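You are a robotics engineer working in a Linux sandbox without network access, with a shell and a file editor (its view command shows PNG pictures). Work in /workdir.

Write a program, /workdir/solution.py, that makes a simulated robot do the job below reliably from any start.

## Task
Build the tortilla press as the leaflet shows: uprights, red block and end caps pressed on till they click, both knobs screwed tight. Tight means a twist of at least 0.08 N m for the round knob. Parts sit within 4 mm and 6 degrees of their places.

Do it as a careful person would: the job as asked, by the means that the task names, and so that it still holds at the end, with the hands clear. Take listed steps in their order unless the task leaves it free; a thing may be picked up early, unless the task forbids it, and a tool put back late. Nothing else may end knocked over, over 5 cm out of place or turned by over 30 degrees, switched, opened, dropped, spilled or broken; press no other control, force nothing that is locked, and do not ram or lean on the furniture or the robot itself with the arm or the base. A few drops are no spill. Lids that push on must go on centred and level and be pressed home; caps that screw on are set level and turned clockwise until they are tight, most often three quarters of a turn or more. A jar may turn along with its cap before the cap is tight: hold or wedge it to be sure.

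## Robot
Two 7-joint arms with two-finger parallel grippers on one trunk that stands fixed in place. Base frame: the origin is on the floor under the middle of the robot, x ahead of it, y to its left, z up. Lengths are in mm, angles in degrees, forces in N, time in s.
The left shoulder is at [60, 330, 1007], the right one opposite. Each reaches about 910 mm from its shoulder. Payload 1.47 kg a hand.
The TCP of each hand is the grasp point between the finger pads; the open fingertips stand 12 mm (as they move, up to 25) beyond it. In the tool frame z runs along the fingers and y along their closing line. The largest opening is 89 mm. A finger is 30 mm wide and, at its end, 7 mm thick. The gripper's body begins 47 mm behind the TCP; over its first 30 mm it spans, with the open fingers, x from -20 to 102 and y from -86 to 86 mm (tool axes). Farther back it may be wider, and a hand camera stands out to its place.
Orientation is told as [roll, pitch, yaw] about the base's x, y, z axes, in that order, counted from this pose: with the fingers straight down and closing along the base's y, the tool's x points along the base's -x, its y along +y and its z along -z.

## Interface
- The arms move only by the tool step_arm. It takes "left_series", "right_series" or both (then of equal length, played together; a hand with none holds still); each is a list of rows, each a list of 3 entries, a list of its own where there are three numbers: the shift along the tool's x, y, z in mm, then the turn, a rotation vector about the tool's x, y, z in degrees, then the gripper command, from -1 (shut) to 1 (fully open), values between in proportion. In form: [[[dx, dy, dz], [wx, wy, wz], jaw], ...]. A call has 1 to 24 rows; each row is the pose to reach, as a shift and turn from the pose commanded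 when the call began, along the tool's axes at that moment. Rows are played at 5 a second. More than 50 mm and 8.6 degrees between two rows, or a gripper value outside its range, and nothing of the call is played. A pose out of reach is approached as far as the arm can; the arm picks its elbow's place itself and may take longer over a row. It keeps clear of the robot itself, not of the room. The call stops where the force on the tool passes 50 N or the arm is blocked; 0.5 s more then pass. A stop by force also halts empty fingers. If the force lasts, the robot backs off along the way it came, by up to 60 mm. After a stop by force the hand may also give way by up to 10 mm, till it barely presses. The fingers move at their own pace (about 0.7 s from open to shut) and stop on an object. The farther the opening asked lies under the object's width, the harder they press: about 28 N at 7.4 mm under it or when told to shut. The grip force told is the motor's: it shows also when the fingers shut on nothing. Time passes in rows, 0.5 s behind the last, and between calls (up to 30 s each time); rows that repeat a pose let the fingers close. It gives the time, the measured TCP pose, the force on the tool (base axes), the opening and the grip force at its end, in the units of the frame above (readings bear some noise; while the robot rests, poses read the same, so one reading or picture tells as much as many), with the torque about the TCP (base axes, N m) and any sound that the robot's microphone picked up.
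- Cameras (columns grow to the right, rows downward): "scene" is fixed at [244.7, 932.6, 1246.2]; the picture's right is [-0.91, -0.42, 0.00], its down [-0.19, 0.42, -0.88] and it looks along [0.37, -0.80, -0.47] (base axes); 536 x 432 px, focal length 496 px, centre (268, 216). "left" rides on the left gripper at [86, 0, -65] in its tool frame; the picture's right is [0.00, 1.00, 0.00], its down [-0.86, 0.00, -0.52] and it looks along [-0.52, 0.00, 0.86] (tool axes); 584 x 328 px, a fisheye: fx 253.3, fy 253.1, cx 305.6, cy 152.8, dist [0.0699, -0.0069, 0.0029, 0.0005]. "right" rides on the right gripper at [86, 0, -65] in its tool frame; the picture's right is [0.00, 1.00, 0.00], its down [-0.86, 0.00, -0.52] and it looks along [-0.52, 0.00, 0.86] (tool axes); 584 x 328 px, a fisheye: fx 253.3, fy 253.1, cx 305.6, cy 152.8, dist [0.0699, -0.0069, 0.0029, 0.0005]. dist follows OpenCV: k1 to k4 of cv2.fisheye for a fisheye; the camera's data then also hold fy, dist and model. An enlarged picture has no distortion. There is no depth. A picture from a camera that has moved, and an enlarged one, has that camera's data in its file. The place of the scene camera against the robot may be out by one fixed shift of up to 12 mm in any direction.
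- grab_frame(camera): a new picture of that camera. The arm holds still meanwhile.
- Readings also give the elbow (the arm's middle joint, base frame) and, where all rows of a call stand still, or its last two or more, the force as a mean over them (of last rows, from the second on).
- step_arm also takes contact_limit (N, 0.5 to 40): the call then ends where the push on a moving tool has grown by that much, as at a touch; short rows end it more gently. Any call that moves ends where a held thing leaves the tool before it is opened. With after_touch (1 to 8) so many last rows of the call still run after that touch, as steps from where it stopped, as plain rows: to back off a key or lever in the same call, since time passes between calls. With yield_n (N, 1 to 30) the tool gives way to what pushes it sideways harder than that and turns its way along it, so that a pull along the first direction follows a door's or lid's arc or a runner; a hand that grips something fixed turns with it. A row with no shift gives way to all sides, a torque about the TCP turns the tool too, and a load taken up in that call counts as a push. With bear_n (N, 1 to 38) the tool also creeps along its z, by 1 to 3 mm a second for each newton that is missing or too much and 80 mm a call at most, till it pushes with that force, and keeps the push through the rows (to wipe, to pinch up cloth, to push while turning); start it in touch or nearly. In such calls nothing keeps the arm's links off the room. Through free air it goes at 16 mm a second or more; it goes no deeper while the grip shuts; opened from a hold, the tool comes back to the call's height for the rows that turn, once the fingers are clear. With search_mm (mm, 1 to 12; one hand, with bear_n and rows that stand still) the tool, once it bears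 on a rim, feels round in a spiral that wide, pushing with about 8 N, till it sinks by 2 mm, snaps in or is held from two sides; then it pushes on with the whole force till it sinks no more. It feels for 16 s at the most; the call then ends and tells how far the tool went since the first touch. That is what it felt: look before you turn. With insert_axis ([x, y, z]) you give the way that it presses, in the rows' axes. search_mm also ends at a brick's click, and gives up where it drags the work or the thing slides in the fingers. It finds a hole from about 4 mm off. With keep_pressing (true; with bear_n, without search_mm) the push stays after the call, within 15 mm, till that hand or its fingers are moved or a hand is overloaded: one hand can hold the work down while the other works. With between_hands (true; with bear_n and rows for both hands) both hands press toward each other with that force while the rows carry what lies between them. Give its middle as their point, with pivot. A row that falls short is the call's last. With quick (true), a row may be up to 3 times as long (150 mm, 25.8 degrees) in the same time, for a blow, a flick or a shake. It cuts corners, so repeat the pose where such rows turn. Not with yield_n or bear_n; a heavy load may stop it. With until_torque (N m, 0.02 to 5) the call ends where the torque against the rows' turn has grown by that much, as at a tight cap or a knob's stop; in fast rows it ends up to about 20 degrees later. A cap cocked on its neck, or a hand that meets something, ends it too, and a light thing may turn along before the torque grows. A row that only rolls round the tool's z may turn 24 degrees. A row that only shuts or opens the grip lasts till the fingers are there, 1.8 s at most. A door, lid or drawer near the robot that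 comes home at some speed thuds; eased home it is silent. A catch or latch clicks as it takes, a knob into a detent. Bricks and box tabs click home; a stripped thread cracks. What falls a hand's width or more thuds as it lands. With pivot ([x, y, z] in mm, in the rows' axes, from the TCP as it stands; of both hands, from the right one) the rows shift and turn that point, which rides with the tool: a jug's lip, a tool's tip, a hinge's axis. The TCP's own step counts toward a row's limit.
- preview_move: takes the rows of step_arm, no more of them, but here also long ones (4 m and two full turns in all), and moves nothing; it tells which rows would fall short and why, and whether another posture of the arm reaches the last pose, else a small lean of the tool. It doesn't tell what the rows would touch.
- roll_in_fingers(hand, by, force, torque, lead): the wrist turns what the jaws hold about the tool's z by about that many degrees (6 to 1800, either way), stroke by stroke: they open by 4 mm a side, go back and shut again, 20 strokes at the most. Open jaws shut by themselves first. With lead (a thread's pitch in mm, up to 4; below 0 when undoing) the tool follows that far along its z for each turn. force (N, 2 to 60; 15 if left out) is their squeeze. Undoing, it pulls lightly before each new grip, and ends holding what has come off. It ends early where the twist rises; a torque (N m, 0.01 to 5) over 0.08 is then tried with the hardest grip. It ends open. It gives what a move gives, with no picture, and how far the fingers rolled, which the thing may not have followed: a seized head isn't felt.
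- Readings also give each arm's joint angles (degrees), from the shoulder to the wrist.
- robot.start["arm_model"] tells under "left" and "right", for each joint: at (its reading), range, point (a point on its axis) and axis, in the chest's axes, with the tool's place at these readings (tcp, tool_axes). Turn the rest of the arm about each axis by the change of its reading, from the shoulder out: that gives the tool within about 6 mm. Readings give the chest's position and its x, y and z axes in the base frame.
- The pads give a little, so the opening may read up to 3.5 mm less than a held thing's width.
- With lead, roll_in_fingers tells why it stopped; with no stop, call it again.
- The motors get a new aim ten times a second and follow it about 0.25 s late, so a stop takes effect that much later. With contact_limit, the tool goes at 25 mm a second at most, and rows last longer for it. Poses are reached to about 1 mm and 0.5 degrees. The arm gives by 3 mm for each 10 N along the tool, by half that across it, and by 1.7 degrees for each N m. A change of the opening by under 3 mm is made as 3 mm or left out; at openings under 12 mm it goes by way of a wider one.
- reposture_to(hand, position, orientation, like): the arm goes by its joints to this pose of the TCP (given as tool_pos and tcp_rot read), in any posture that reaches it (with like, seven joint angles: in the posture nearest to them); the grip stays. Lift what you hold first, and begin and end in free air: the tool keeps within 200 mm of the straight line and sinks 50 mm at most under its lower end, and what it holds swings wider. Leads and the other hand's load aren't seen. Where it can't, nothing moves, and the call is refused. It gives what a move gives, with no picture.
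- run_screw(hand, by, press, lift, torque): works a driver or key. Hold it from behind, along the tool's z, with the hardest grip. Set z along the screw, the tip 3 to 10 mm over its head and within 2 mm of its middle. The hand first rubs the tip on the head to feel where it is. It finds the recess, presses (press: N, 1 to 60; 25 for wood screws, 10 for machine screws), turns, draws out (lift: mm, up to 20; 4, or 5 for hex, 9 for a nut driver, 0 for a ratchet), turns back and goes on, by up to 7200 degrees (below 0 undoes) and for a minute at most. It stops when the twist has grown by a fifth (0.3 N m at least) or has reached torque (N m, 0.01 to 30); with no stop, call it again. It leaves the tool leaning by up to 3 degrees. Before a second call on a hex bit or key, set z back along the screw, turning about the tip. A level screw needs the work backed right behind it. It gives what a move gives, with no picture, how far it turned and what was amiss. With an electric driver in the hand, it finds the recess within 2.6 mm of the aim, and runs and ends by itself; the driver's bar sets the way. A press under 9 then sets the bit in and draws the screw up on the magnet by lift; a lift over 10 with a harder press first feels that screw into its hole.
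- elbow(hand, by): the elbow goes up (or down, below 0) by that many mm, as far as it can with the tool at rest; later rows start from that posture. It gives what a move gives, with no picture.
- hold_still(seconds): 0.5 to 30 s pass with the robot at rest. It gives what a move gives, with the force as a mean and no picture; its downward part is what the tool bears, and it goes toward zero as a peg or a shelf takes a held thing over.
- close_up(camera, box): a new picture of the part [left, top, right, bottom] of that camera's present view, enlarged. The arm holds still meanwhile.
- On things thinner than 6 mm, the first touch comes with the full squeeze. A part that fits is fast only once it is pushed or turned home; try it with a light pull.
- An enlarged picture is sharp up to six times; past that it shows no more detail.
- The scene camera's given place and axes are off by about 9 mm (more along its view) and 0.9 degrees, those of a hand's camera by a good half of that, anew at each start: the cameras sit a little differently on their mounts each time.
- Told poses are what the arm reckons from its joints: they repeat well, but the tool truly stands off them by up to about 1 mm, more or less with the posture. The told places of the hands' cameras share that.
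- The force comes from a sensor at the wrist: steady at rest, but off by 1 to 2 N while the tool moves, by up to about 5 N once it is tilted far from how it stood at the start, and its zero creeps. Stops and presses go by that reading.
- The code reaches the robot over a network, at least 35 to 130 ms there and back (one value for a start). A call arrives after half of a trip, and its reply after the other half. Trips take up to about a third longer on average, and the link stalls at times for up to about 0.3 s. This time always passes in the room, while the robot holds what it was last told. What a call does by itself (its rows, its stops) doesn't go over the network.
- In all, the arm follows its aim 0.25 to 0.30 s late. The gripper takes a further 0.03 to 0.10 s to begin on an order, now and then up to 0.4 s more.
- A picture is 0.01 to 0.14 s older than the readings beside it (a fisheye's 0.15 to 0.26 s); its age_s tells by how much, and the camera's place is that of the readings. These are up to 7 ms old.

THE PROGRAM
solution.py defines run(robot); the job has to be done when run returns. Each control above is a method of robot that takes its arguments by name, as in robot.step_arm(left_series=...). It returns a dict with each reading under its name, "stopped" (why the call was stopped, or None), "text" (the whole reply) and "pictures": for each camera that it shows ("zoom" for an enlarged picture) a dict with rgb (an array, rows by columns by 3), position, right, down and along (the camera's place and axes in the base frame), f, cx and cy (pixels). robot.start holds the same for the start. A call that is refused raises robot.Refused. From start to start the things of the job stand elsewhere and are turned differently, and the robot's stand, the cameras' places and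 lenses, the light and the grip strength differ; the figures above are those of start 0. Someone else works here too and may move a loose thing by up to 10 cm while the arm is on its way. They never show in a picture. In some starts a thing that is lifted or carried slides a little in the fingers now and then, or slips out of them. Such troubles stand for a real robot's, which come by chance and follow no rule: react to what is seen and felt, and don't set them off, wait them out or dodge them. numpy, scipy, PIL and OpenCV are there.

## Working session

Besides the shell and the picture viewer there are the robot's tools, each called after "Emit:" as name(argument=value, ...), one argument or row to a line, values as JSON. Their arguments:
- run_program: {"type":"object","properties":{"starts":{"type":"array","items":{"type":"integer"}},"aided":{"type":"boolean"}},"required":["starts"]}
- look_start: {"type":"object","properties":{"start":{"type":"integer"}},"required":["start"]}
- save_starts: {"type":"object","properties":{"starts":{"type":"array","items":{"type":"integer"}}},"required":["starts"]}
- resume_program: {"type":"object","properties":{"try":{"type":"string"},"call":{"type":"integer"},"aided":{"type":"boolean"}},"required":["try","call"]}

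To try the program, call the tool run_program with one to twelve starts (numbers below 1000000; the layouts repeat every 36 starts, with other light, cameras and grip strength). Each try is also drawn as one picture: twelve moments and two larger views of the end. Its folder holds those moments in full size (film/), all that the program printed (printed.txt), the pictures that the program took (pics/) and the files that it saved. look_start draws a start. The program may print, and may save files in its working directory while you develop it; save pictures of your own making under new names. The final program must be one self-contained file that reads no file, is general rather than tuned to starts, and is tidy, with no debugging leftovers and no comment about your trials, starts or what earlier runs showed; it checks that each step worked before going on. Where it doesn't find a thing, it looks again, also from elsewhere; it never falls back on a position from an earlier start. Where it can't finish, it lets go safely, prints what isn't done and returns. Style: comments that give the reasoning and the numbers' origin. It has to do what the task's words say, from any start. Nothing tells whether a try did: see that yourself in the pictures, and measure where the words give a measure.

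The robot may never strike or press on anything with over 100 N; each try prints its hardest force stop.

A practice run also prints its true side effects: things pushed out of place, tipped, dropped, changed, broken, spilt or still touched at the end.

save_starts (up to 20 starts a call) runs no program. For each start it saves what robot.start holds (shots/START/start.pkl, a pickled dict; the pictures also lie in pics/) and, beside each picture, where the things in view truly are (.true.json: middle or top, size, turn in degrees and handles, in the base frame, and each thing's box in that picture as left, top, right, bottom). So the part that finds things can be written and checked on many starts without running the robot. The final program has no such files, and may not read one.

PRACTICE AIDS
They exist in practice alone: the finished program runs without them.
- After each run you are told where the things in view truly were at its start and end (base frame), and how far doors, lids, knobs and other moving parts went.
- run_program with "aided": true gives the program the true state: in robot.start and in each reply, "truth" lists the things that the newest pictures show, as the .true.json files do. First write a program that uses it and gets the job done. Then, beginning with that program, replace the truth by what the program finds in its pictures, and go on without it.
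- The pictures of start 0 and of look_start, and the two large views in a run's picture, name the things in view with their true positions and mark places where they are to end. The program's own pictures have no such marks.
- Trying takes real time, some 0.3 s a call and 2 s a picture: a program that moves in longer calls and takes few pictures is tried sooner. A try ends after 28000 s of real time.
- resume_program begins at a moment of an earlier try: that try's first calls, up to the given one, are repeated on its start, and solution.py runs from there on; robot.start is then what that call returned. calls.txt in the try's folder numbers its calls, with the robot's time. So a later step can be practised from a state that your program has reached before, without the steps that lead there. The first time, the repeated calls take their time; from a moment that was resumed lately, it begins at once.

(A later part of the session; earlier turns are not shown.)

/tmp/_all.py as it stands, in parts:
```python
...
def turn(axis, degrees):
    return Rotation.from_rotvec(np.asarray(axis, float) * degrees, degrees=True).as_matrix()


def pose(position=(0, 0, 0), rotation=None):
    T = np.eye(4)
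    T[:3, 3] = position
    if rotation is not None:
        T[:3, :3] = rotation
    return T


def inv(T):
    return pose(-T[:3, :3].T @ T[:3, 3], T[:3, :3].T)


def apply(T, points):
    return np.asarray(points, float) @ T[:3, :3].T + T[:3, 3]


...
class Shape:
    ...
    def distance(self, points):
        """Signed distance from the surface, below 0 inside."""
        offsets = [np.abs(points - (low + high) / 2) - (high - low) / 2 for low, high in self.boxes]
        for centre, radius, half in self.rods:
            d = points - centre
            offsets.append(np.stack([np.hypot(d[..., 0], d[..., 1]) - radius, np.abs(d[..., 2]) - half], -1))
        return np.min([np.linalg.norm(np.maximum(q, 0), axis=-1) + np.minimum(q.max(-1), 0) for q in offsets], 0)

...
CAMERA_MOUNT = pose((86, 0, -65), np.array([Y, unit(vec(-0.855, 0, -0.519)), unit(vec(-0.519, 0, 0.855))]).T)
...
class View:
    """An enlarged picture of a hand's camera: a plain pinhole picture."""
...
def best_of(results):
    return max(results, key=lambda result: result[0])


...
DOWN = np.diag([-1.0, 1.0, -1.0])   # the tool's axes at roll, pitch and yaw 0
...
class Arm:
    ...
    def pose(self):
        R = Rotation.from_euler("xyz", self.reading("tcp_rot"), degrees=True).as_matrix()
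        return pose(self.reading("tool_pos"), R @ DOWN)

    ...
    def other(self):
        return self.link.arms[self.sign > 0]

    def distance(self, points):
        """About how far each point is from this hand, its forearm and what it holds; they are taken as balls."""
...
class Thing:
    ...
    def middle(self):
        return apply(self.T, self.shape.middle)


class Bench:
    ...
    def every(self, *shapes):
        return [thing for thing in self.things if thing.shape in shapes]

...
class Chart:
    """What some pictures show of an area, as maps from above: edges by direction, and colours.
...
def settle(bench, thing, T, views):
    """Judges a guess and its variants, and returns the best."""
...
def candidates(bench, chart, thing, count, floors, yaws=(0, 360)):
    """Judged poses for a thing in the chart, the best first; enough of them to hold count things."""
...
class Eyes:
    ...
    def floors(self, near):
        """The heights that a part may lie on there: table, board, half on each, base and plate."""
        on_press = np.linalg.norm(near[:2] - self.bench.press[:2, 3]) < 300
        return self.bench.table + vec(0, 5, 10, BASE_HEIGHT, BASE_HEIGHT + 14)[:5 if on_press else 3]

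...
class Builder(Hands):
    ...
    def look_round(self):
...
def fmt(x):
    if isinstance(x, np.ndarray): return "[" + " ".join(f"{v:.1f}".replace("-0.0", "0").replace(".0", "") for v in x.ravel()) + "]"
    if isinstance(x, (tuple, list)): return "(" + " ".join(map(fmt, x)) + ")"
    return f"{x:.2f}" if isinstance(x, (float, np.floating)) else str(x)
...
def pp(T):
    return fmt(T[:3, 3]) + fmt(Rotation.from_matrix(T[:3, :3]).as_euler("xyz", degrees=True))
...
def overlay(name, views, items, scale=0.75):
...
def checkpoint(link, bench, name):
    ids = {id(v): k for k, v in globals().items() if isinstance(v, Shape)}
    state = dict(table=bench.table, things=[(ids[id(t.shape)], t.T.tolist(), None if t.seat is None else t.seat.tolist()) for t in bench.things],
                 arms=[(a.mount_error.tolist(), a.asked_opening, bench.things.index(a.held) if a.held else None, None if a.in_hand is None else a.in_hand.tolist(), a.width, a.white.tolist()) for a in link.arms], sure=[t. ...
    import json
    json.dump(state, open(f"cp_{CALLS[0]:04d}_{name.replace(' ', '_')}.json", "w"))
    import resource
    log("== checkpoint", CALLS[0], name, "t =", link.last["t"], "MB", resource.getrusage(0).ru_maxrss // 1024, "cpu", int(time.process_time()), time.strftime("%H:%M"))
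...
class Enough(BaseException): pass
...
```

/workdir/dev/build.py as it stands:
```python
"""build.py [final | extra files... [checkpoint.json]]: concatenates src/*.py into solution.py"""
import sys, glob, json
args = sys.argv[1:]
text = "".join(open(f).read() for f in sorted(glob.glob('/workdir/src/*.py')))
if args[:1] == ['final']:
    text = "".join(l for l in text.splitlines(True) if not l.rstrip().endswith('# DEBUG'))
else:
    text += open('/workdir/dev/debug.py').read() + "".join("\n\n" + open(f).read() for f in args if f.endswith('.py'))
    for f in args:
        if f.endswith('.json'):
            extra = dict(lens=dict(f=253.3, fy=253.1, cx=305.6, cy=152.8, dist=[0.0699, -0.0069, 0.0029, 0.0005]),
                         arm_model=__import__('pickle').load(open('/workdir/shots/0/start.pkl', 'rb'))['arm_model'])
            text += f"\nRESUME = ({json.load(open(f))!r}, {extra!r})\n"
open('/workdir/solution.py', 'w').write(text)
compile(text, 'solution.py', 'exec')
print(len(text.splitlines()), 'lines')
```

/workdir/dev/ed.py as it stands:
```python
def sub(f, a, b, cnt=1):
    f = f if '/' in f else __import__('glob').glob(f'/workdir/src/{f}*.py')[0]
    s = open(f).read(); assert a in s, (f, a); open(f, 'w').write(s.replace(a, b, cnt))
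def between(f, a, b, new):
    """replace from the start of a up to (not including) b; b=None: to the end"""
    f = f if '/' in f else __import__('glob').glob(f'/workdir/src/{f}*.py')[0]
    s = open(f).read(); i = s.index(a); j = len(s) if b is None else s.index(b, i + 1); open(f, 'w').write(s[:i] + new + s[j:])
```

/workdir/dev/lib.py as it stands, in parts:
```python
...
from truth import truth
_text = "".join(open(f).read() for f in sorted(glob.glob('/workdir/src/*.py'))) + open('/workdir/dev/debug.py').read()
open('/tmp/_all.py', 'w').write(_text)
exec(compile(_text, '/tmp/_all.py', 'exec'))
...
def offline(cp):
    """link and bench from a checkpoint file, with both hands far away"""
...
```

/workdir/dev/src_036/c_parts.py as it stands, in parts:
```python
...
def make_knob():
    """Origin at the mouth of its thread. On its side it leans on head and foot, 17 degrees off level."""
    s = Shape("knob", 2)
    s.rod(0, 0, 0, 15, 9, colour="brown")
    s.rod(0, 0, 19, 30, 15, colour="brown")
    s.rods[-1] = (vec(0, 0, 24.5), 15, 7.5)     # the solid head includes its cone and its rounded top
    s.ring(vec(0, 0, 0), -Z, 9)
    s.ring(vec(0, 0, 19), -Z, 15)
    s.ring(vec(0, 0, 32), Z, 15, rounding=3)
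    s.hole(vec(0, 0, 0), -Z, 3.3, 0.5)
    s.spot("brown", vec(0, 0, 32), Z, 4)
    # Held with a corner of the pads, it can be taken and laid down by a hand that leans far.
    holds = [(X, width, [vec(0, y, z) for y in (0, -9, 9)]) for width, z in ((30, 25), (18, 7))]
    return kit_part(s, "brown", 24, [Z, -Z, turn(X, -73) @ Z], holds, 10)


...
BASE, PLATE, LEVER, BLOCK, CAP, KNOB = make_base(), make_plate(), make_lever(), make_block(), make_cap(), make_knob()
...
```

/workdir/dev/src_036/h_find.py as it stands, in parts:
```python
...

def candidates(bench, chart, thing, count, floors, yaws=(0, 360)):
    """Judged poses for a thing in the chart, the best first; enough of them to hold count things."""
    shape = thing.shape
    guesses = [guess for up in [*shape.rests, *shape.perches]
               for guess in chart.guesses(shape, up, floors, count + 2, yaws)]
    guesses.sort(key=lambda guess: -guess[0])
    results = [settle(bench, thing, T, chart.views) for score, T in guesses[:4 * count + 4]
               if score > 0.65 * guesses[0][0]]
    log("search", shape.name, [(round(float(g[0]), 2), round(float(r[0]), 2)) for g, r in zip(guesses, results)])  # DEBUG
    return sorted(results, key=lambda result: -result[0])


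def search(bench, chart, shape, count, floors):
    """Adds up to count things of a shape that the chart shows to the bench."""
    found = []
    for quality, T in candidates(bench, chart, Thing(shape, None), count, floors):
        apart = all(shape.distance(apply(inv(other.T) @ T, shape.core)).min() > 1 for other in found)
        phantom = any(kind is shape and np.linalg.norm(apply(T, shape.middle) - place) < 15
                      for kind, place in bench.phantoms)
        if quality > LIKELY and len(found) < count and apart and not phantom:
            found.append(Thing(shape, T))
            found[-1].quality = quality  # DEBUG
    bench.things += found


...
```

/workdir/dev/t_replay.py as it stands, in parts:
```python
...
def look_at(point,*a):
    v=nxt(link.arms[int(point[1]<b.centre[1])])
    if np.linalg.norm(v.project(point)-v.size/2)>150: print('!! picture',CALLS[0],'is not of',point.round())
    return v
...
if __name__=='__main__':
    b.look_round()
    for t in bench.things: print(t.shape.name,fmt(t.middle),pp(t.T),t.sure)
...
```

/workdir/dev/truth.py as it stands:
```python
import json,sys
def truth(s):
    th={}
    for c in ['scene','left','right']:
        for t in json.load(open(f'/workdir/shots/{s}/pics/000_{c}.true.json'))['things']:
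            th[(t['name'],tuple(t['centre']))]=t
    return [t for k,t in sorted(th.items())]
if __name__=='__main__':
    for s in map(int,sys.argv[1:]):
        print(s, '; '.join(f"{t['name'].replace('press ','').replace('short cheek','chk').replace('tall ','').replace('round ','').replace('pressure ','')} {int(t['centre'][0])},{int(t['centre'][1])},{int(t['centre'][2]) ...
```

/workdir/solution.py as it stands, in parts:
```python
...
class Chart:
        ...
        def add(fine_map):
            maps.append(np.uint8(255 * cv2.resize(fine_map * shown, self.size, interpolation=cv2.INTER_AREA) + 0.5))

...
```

```bash
cd /workdir && sed -i 's/    if np.linalg.norm(v.project(point)-v.size\/2)>150: print/    if CALLS[0]>330: raise Enough()\n    if np.linalg.norm(v.project(point)-v.size\/2)>150: print/; s/^    b.look_round()/    try: b.look_round()\n    except Enough: pass/' dev/t_replay.py && python3 dev/t_replay.py 039 26 2>&1 | sed 's/np.float64//g' | cut -c1-220 | grep -v "^clutter" | head -44; ls /tmp/ov | grep -i knob
```

```text
calibrate left [595.4 14.5 774.1][0 0 -117.2] 0.90 (1.00 -3.93 -2.33 -0.06 0.18 -0.15)
calibrate right [595.6 15.4 774.9][0 0 -117.2] 0.92 (1.91 -4.13 -7.05 0.35 -0.33 0.27)
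search plate board ((0.55 0.69) (0.50 0.61) (0.45 0.47))
search lever board ((0.61 0.73) (0.43 0.44) (0.42 0.41))
search leaflet ((0.83 0.85) (0.73 0.67) (0.70 0.73))
search plate ((0.76 0.75) (0.50 0.37))
search lever ((0.82 0.81) (0.67 0.00) (0.65 0.53) (0.64 0.50) (0.64 0.47) (0.63 0.49) (0.61 0.34) (0.58 0.22))
search long pin ((0.81 0.69) (0.75 0.65) (0.73 0.03))
search short pin ((0.80 0.72) (0.76 0.40) (0.69 0.02))
search post ((0.79 0.79) (0.78 0.76) (0.77 0.79) (0.75 0.79) (0.70 0.76) (0.66 0.22) (0.66 0.76) (0.65 0.57) (0.64 -0.00) (0.63 0.57) (0.62 0.57) (0.61 0.10))
search cheek ((0.82 0.78) (0.81 0.75) (0.78 0.20) (0.68 0.22) (0.66 0.75) (0.65 0.78) (0.65 0.78) (0.62 0.13) (0.62 0.08) (0.62 0.06) (0.62 0.19) (0.62 0.76))
search block ((0.85 0.76) (0.75 0.57) (0.74 0.68) (0.70 0.25) (0.70 0.35) (0.70 0.57) (0.64 0.15) (0.64 0.33))
search knob ((0.91 0.78) (0.75 -0.24) (0.72 0.15) (0.71 0.06) (0.70 -0.62) (0.68 0.54) (0.67 0.04) (0.66 0.33) (0.65 0.08) (0.64 0.21) (0.64 0.26) (0.62 -0.44))
search cap ((0.90 0.80) (0.89 0.87) (0.87 0.77) (0.86 0.93) (0.77 0.61) (0.76 0.65) (0.71 0.59) (0.70 0.28) (0.61 0.19))
search plate ((0.72 0.74))
inspect plate 2 0.74 [746 413.7 751.4][0.3 0 -140.8] (0.29 0.18)
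search lever ((0.69 0.81) (0.67 0.62) (0.65 0.62) (0.61 0.55) (0.57 0.51) (0.56 0.54) (0.54 0.13) (0.54 0.51))
inspect lever 2 0.81 [709.4 -460.8 763.7][4.1 -4.1 46] (0.63 0.79)
search long pin ((0.80 0.71) (0.72 0.25) (0.58 0.33))
inspect long pin 2 0.71 [591.4 -251.5 760.6][-96.8 -87.9 -83.2] (1.04 0.29)
search short pin ((0.79 0.72) (0.77 0.42) (0.58 0.28))
inspect short pin 2 0.72 [591.7 -305.4 760.3][-99.6 -87.7 -80.4] (0.89 0.46)
search post ((0.75 0.86) (0.72 0.28) (0.70 0.26) (0.70 0.24) (0.65 0.86) (0.65 -1.08) (0.61 0.52) (0.56 -0.53))
inspect post 2 0.86 [750.1 -187.6 755.7][86 7.6 57.8] (1.92 3.21)
search post ((0.80 0.27) (0.72 0.12) (0.63 0.75) (0.62 0.27) (0.62 0.01) (0.59 0.29) (0.59 0.34) (0.56 0.04))
inspect post 2 0.75 [796.8 -295.4 756.6][92.3 -19 173] (1.39 1.64)
search cheek ((0.85 0.86) (0.68 -0.24) (0.68 -0.24) (0.64 0.34) (0.64 0.34) (0.64 0.54) (0.64 0.86) (0.63 0.41))
inspect cheek 2 0.86 [481.6 330.3 759.3][89.7 -2.3 178.6] (0.53 7.04)
search cheek ((0.79 0.82) (0.72 0.30) (0.72 0.31) (0.61 -0.06) (0.61 -0.09) (0.57 0.82) (0.55 0.54) (0.51 0.18))
inspect cheek 2 0.82 [565.8 479.6 749.6][90.1 0.3 -97] (0.54 2.57)
search block ((0.72 0.72) (0.67 0.11) (0.58 -1.01) (0.56 0.72) (0.55 -0.60) (0.55 -0.00) (0.55 -0.89) (0.54 0.52))
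inspect block 2 0.72 [729.8 248.6 766.9][-0.3 -0.9 -179.9] (0.79 179.61)
!! picture 254 is not of [569. 246. 766.]
search knob ((0.94 0.91) (0.91 -0.17) (0.71 0.90) (0.67 0.90) (0.65 0.90) (0.61 -0.02))
inspect knob 2 0.91 [569.4 247.4 748.8][0.1 0.1 15.8] (2.70 27.50)
!! picture 263 is not of [459. 388. 757.]
search knob ((0.68 -0.04) (0.65 0.58) (0.64 0.26) (0.63 0.38) (0.61 0.80) (0.60 0.52) (0.59 0.35) (0.58 0.49))
inspect knob 2 0.80 [484.8 390 756.2][95.5 -42.3 -88.6] (34.37 131.67)
!! picture 276 is not of [ 505. -251.  761.]
!! picture 285 is not of [ 505. -251.  761.]
search cap ((0.31 0.00) (0.31 0.00) (0.31 0.00) (0.30 0.00) (0.30 0.00) (0.30 0.00) (0.30 0.00) (0.30 0.00))
!! picture 290 is not of [ 505. -251.  761.]
search cap ((0.31 0.00) (0.31 0.00) (0.31 0.00) (0.30 0.00) (0.30 0.00) (0.30 0.00) (0.30 0.00) (0.30 0.00))
inspect cap 3 0.00 [496.3 -250.9 760.8][-127 -88 -52.4] (0.00 0.00)
ov_258_inspect_knob.jpg
ov_268_inspect_knob.jpg
```

```bash
cd /workdir && sed -n '/^def kit_part/,/^def make_base/p' src/c_parts.py; sed -n 60,100p src/h_find.py; cat > dev/t_k26.py <<'EOF'
import sys; sys.argv=['x','039','26']; __name__='no'
exec(open('/workdir/dev/t_replay.py').read())
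_log=log
def log(*a):
    if a[0] in ('inspect',) or a[:2]==('search','knob'): _log(*a)
orig=b.make_sure
def ms(shape):
    if shape is KNOB: raise Enough()
    orig(shape)
b.make_sure=ms
try: b.look_round()
except Enough: pass
checkpoint(link,bench,'k26')
for t in bench.every(KNOB): print(fmt(t.middle),pp(t.T),t.quality)
EOF
python3 dev/t_k26.py 2>&1 | sed 's/np.float64//g' | cut -c1-200 | tail -3; ls /tmp/ov/cp*; ls runs/039_start26/pics | grep "^\(29\|30\)[0-9]_zoom.png"
```

```text
def kit_part(shape, colour, symmetry, rests, holds, grams, perches=()):
    """symmetry: how many turns about z leave it the same. rests: its directions that can point up
    while it lies safely; perches: those in which it may be found, but is not to be set down.
    holds: (closing axis, width, points to grip about) for the fingers."""
    shape.colour, shape.rests, shape.perches, shape.holds, shape.grams = colour, rests, perches, holds, grams
    shape.twins = [pose(rotation=turn(Z, 360 * k / symmetry)) for k in range(symmetry)]
    return shape.done()


def make_base():
            for view, stack in zip(self.views, self.stacks):
                eye = view.camera[:3, 3]
                scale = (eye[2] - self.level) / max(eye[2] - z, 30)
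                M = np.c_[scale * np.eye(2), (1 - scale) * ((eye[:2] - self.low) / CELL - 0.5)]
                total += cv2.warpAffine(stack, M, self.size, flags=cv2.INTER_LINEAR | cv2.WARP_INVERSE_MAP)
            # What no picture shows counts as a little evidence, so that a half hidden thing is still tried.
            maps = np.float32(total[..., :-1] + 8) / np.float32(total[..., -1:] + 26)
            self.layers[z] = np.ascontiguousarray(255 * maps.transpose(2, 0, 1), np.uint8)
        return self.layers[z]

    def match(self, members, T):
        """For each cell, how well a group of shapes, posed as T but shifted there, agrees with the maps."""
        body, eye = Body(members, T, np.ones(6)), vec(0, 0, 1e5)
        points, along, weight = body.edges(eye)[:3]
        along = along @ T[:3, :3].T
        channels = np.round(heading(along.T) * DIRECTIONS / 180).astype(int) % DIRECTIONS
        every = len(points) // 70 + 1
        marks = [(points[::every], channels[::every], 0.6 * weight[::every] / weight[::every].sum())]
        spots = body.spots(eye)[::len(members) // 3 + 1]
        marks += [(spots[:, :3], DIRECTIONS + spots[:, 3].astype(int), 0.4 * spots[:, 4] / spots[:, 4].sum())]
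        total = np.zeros(self.size[::-1], np.uint16)
        width, height = self.size
        for points, channels, weights in marks:
            points = apply(T, points)
            cells = np.round(points[:, :2] / CELL).astype(int)
            for (i, j), z, channel, w in zip(cells, points[:, 2], channels, weights):
                if abs(i) < width and abs(j) < height:
                    part = self.layer(z)[channel, max(j, 0):height + min(j, 0), max(i, 0):width + min(i, 0)]
                    weight = np.uint16(round(200 * w))
                    total[max(-j, 0):height - max(j, 0), max(-i, 0):width - max(i, 0)] += part * weight
        return total / np.float32(200 * 255)

    def guesses(self, shape, up, floors, count, yaws=(0, 360), members=None):
        """The best few poses of a shape with a given side up, on any of the floors; alone, or with other members."""
        span = 360 / len(shape.twins) if abs(up[2]) > 0.99 else 360
        step = min(15, np.degrees(1.8 * CELL / shape.radius))
        poses = [resting(shape, up, yaw, vec(0, 0, floor)) for floor in floors
                 for yaw in np.arange(yaws[0], min(yaws[1], yaws[0] + span), step)]
        best, which = np.zeros(self.size[::-1], np.float32), np.zeros(self.size[::-1], int)
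        for k, T in enumerate(poses):
            score = self.match(members or alone(shape), T)
inspect block 2 0.72 [729.8 248.6 766.9][-0.3 -0.9 -179.9] (0.79 179.61)
[568.7 245.8 765.8] [568.2 245.2 749.9][-2.7 1.3 -11.6] 0.7772245669160132
[459.2 387.6 756.9] [453.9 384.9 742][0.8 21.6 29.4] 0.542289836842059
/tmp/ov/cp_0245_k26.json
290_zoom.png
295_zoom.png
299_zoom.png
304_zoom.png
309_zoom.png
```

```bash
cd /workdir && cp /tmp/ov/cp_0245_k26.json dev/ && cat > dev/t_k26b.py <<'EOF'
exec(open('/workdir/dev/lib.py').read())
import json
link,bench=offline('dev/cp_0245_k26.json'); arm=link.arms[0]
def view(n):
    f=f'/workdir/runs/039_start26/pics/{n}_zoom.png'; j=json.load(open(f[:-4]+'.json'))
    told=pose(j['position'],Rotation.from_matrix(np.array([j['right'],j['down'],j['along']]).T).as_matrix()); T=told@inv(CAMERA_MOUNT)
    link.last=dict(link.last); link.last.update({'left_tool_pos':T[:3,3],'left_tcp_rot':Rotation.from_matrix(T[:3,:3]@DOWN).as_euler('xyz',degrees=True)})
    return View(dict(j,rgb=cv2.imread(f)[...,::-1].copy()),arm)
V=[view(n) for n in (268,276,285,290)]; H=[view(n) for n in (295,299)]
b=Builder(link,bench); thing=bench.every(KNOB)[1]; middle=thing.middle; reach=KNOB.radius+30
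for perches in ([],[Y],[Y,turn(X,-107)@Z]):
    KNOB.perches=perches; print('perches',len(perches))
    for n in (2,3,4):
        views=V[:n]; chart=Chart(views,middle-reach,middle+reach,middle[2])
        q,T=best_of([settle(bench,thing,thing.T,views)]+candidates(bench,chart,thing,1,b.floors(middle)))
        print(n,round(q,2),fmt(apply(T,KNOB.middle)),'axis',fmt(100*T[:3,2]))
    overlay('/tmp/kb%d.jpg'%len(perches),V,[(KNOB,T)],0.6)
    spots=np.array([np.r_[middle[:2]+d,750] for d in ((-40,70),(60,-70))])
    chart=Chart(H,spots.min(0)-240,spots.max(0)+(330,240,0),760)
    bench.things.remove(thing)
    print('hunt',[(round(q,2),fmt(apply(T,KNOB.middle))) for q,T in candidates(bench,chart,Thing(KNOB,None),1,b.floors(middle))[:3]])
    bench.things.append(thing)
EOF
python3 dev/t_k26b.py | sed 's/np.float64//g' | cut -c1-200
```

```text
perches 0
search knob ((0.62 0.03) (0.60 0.32) (0.59 0.52) (0.58 0.32) (0.57 0.43) (0.56 0.39) (0.56 0.53) (0.56 0.49))
2 0.65 [464.6 387.1 756] axis [6.2 6.7 99.6]
search knob ((0.62 0.11) (0.61 0.55) (0.60 0.62) (0.58 0.53) (0.54 -0.04) (0.54 -0.09) (0.53 0.13) (0.53 0.30))
3 0.62 [467.5 388.4 756.2] axis [-98.5 -16.5 -4.4]
search knob ((0.61 0.18) (0.60 0.50) (0.60 0.52) (0.57 -0.05) (0.55 0.11) (0.54 -0.07) (0.54 -0.16) (0.53 0.30))
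4 0.52 [465.5 387.3 755.4] axis [-4.2 4.2 99.8]
search knob ((0.93 0.55) (0.69 0.21) (0.68 -0.05) (0.66 0.57) (0.64 0.28) (0.64 0.30) (0.64 0.63) (0.62 0.48))
hunt [((0.63), '[466 388 752.8]'), ((0.57), '[464 387.7 756.2]'), ((0.55), '[569 246.4 766.8]')]
perches 1
search knob ((0.62 0.03) (0.60 0.32) (0.59 0.52) (0.58 0.32) (0.57 0.43) (0.56 0.39) (0.56 0.89) (0.56 0.53))
2 0.89 [466.3 387.1 757.7] axis [-96.2 1.7 -27.2]
search knob ((0.62 0.11) (0.61 0.55) (0.60 0.62) (0.59 0.90) (0.58 0.53) (0.54 -0.04) (0.54 -0.09) (0.53 0.05))
3 0.9 [466.5 387.1 757.5] axis [-96.1 1.8 -27.6]
search knob ((0.61 0.18) (0.60 0.50) (0.60 0.52) (0.57 -0.05) (0.57 0.04) (0.56 0.89) (0.55 0.11) (0.54 -0.07))
4 0.89 [466.7 387 757.3] axis [-95.9 1.7 -28.3]
search knob ((0.93 0.55) (0.69 0.21) (0.68 -0.05) (0.66 0.57) (0.66 -0.03) (0.64 0.28) (0.64 0.30) (0.64 0.15))
hunt [((0.57), '[464 387.7 756.2]'), ((0.55), '[569 246.4 766.8]'), ((0.3), '[480.9 351.4 755.2]')]
perches 2
search knob ((0.62 0.03) (0.61 0.89) (0.60 0.32) (0.59 0.52) (0.58 0.32) (0.57 0.43) (0.56 0.39) (0.56 0.89))
2 0.89 [466.3 387.1 757.7] axis [-96.2 1.7 -27.2]
search knob ((0.63 0.90) (0.62 0.11) (0.61 0.55) (0.60 0.62) (0.59 0.90) (0.58 0.53) (0.57 -0.06) (0.54 -0.04))
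3 0.9 [466.5 387.1 757.5] axis [-96.1 1.8 -27.6]
search knob ((0.61 0.88) (0.61 0.18) (0.60 0.50) (0.60 0.52) (0.59 0.05) (0.57 -0.05) (0.57 0.04) (0.56 0.89))
4 0.89 [466.7 387 757.3] axis [-95.9 1.7 -28.3]
search knob ((0.93 0.55) (0.69 0.21) (0.68 -0.05) (0.67 0.01) (0.66 0.57) (0.66 -0.03) (0.65 0.09) (0.65 0.14))
hunt [((0.57), '[464 387.7 756.2]'), ((0.55), '[569 246.4 766.8]'), ((0.21), '[697.9 253.1 770.4]')]
```

```bash
cd /workdir && cp -r src dev/src_039 && cat > /tmp/p.py <<'EOF'
import sys; sys.path.insert(0, '/workdir/dev')
from ed import *
sub('c', '''    """Origin at the mouth of its thread. On its side it leans on head and foot, 17 degrees off level."""
''', '''    """Origin at the mouth of its thread. On its side it leans on head and foot, 17 degrees off level;
    with its neck on a board's edge, about as much the other way."""
''')
sub('c', '''[Z, -Z, turn(X, -73) @ Z], holds, 10)''', '''[Z, -Z, turn(X, -73) @ Z], holds, 10, [turn(X, -107) @ Z])''')
sub('h', '''def candidates(bench, chart, thing, count, floors, yaws=(0, 360)):
    """Judged poses for a thing in the chart, the best first; enough of them to hold count things."""
    shape = thing.shape
''', '''def apart(T, others):
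    """Whether a part at T would be none of the other parts of its shape."""
    return all(other.shape.distance(apply(inv(other.T) @ T, other.shape.core)).min() > 1 for other in others)


def candidates(bench, chart, thing, count, floors, yaws=(0, 360)):
    """Judged poses for a thing in the chart, the best first; enough of them to hold count things."""
    shape = thing.shape
    known = [other for other in bench.every(shape) if other is not thing and (other.sure or other.seat is not None)]
''')
sub('h', '''    return sorted(results, key=lambda result: -result[0])
''', '''    return sorted(((quality, T) for quality, T in results if apart(T, known)), key=lambda result: -result[0])
''')
sub('h', '''        apart = all(shape.distance(apply(inv(other.T) @ T, shape.core)).min() > 1 for other in found)
''', '')
sub('h', '''len(found) < count and apart and not phantom''', '''len(found) < count and apart(T, found) and not phantom''')
EOF
python3 /tmp/p.py; grep -n "candidates(\|\bapart\b" src/*.py | cut -c1-150; python3 dev/lint.py; ls dev/*.py | tr '\n' ' '; grep -l "SURVEYS" dev/*.py
```

```text
src/g_plan.py:55:    if arm.other.busy:  # seen from above, the two arms have to stay apart from the shoulders to the hands
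src/g_plan.py:61:        apart = np.linalg.norm(between, axis=-1).min((-1, -2))
src/g_plan.py:62:        cost += (np.maximum(210 - apart, 0) / 20) ** 2
src/g_plan.py:214:    """The poses, 5 mm apart, of a lying part whose point is pushed along a level way, for as long as the finger
src/h_find.py:191:def apart(T, others):
src/h_find.py:196:def candidates(bench, chart, thing, count, floors, yaws=(0, 360)):
src/h_find.py:206:    return sorted(((quality, T) for quality, T in results if apart(T, known)), key=lambda result: -result[0])
src/h_find.py:212:    for quality, T in candidates(bench, chart, Thing(shape, None), count, floors):
src/h_find.py:215:        if quality > LIKELY and len(found) < count and apart(T, found) and not phantom:
src/h_find.py:224:        results = candidates(bench, chart, Thing(shape, None), 1, [bench.table], (-30, 30))
src/h_find.py:227:    # The boards differ only in their fittings, so they are told apart as a pair.
src/i_hands.py:141:            results += candidates(self.bench, chart, thing, 1, self.floors(middle))
src/i_hands.py:236:        # Two looks on the way in, a good 30 degrees apart, fix its place to some tenths of a mm.
src/i_hands.py:541:        apart = np.minimum(*(bench.hand_room(arm, stack, 0, bench.things) for stack in (tools, near @ back)))
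src/i_hands.py:543:        costs += np.where((bench.hand_room(arm, near, 0) > 8) & (apart > 5), 50 / np.maximum(apart, 1), np.inf)
src/i_hands.py:546:            log("  pusher", costs[k], pp(tools[k]), apart[k])  # DEBUG
src/i_hands.py:587:        """The longest run of tool poses at a place, clockwise 3 degrees apart, in which the parted fingers have room.
undefined []
unused defs []
unused globals []
unused attrs set()
2749 lines; lengths over 120/130/140: [0, 0, 0]
['for shape in KIT:   # a part that is taken to lie elsewhere might be run into, o']
dev/build.py dev/debug.py dev/ed.py dev/ends.py dev/final_039.py dev/lib.py dev/lib0.py dev/lint.py dev/low_rep.py dev/m1.py dev/m2.py dev/m3.py dev/m4.py dev/m5.py dev/measure.py dev/mont.py dev/st.py dev/t_apart.py dev/t_base.py dev/t_cal.py dev/t_col.py dev/t_find.py dev/t_fing.py dev/t_fing2.py dev/t_k26.py dev/t_k26b.py dev/t_knobroom.py dev/t_plan.py dev/t_replay.py dev/t_smoke.py dev/t_survey.py dev/truth.py dev/wrap.py dev/x1.py dev/x10.py dev/x11.py dev/x12.py dev/x2.py dev/x3.py dev/x4.py dev/x5.py dev/x9.py dev/lib.py
dev/t_col.py
dev/t_find.py
dev/t_fing.py
```

```bash
cd /workdir && sed -i 's/\bapart(T, /distinct(T, /g' src/h_find.py && python3 dev/lint.py | head -5; cat dev/t_find.py
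```

```text
undefined []
unused defs []
unused globals []
unused attrs set()
2749 lines; lengths over 120/130/140: [0, 0, 0]
exec(open('/workdir/dev/lib.py').read())
verbose = '-v' in sys.argv
if not verbose: log = lambda *a: None
for n in [int(a) for a in sys.argv[1:] if a.isdigit()] or SURVEYS:
    views, d = load_views(SURVEYS[n]); t0 = time.time()
    bench = Bench(); base = Thing(BASE, d['press']); base.seat = np.eye(4); bench.things.append(base); bench.table = d['press'][2, 3] - 34
    b = d['press'][:3, 3]; sv = views[5:9] + views[13:17]
    chart = Chart(sv, b + (-300, -720, 0), b + (460, 640, 0), bench.table + 20)
    floors = bench.table + vec(0, 5, 10)
    find_furniture(bench, chart)
    for s, c in ((PLATE, 1), (LEVER, 1), (LONG_PIN, 1), (SHORT_PIN, 1), (POST, 2), (CHEEK, 2), (BLOCK, 1), (KNOB, 2), (CAP, 2)):
        search(bench, chart, s, c, floors)
    nn = len(bench.things); find_clutter(bench, chart)
    tr = bench_from_truth(truth(n)); out = []
    for t in bench.things[1:nn]:
        m = min(tr.every(t.shape), key=lambda o: np.linalg.norm(o.middle - t.middle))
        dist = np.linalg.norm(m.middle - t.middle); ang = angle(m.T[:3, 2], t.T[:3, 2]) if t.shape not in (LEVER, PLATE) else angle(m.T[:3, 0], t.T[:3, 0])
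        if t.shape is LEAFLET: out.append(f"leaf dx {t.T[0,3]-b[0]:.0f} yaw {heading(t.T[:3,0]):.0f}")
        elif dist > 4.5 or (ang > 12 and t.shape is not CAP): out.append(f"{t.shape.name} {getattr(t, 'quality', 0):.2f}" + f"!{dist:.0f}mm/{ang:.0f}")
    print(n, f"{time.time() - t0:.0f}s", nn, len(bench.things) - nn, "; ".join(out), flush=True)
    items = [(t.shape, t.T) for t in bench.things]
    overlay(f"/tmp/f{n}a.jpg", sv[:4], items); overlay(f"/tmp/f{n}b.jpg", sv[4:], items)
    if '-c' in sys.argv: print(np.round([t.T[:2,3] for t in bench.every(CLUTTER)]).astype(int).tolist())
```

```bash
cd /workdir && sed 's#/workdir/src/\*.py#/workdir/dev/src_039/*.py#; s#/tmp/_all.py#/tmp/_old.py#g' dev/lib.py > /tmp/lib_old.py && sed 's#/workdir/dev/lib.py#/tmp/lib_old.py#' dev/t_find.py > /tmp/t_find_old.py && (python3 /tmp/t_find_old.py > /tmp/old.txt 2>&1 & python3 dev/t_find.py > /tmp/new.txt 2>&1; wait); echo OLD; cut -c1-170 /tmp/old.txt; echo NEW; cut -c1-170 /tmp/new.txt
```

```text
OLD
0 36s 17 41 leaf dx 233 yaw -10; post 0.67!13mm/2
1 35s 17 27 leaf dx 237 yaw 7
12 40s 17 24 leaf dx 208 yaw 0
13 37s 17 13 leaf dx 270 yaw 11
14 39s 17 15 leaf dx 247 yaw -11
15 35s 17 38 leaf dx 223 yaw -8
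18 39s 17 15 leaf dx 261 yaw -2
21 33s 17 9 leaf dx 257 yaw 2; block 0.76!2mm/45
23 36s 17 31 leaf dx 211 yaw -6
5 50s 17 20 leaf dx 230 yaw 7
7 48s 17 20 leaf dx 198 yaw 0
9 39s 17 27 leaf dx 314 yaw -3
NEW
0 37s 17 41 leaf dx 233 yaw -10; post 0.67!13mm/2
1 36s 17 27 leaf dx 237 yaw 7
12 40s 17 24 leaf dx 208 yaw 0
13 38s 17 13 leaf dx 270 yaw 11
14 39s 17 15 leaf dx 247 yaw -11
15 35s 17 38 leaf dx 223 yaw -8
18 40s 17 15 leaf dx 261 yaw -2
21 34s 17 9 leaf dx 257 yaw 2; block 0.76!2mm/45
23 37s 17 31 leaf dx 211 yaw -6
5 49s 17 20 leaf dx 230 yaw 7
7 48s 17 20 leaf dx 198 yaw 0
9 39s 17 27 leaf dx 314 yaw -3
```

```bash
cd /workdir && python3 dev/build.py final && cp solution.py dev/final_040.py && grep -n -i "DEBUG\|log(\|overlay(\|checkpoint(\|traceback\|open(\|pickle\|truth\|trial\|earlier run\|start [0-9]" solution.py; python3 - <<'EOF'
import ast,builtins
src=open('/workdir/solution.py').read(); t=ast.parse(src)
defined=set(dir(builtins))
for n in ast.walk(t):
    if isinstance(n,(ast.FunctionDef,ast.ClassDef)): defined.add(n.name)
    elif isinstance(n,ast.Name) and isinstance(n.ctx,ast.Store): defined.add(n.id)
    elif isinstance(n,ast.arg): defined.add(n.arg)
    elif isinstance(n,ast.alias): defined.add((n.asname or n.name).split('.')[0])
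    elif isinstance(n,ast.ExceptHandler) and n.name: defined.add(n.name)
print('undefined:',{n.id for n in ast.walk(t) if isinstance(n,ast.Name) and n.id not in defined})
EOF
```

```text
2749 lines
undefined: set()
```

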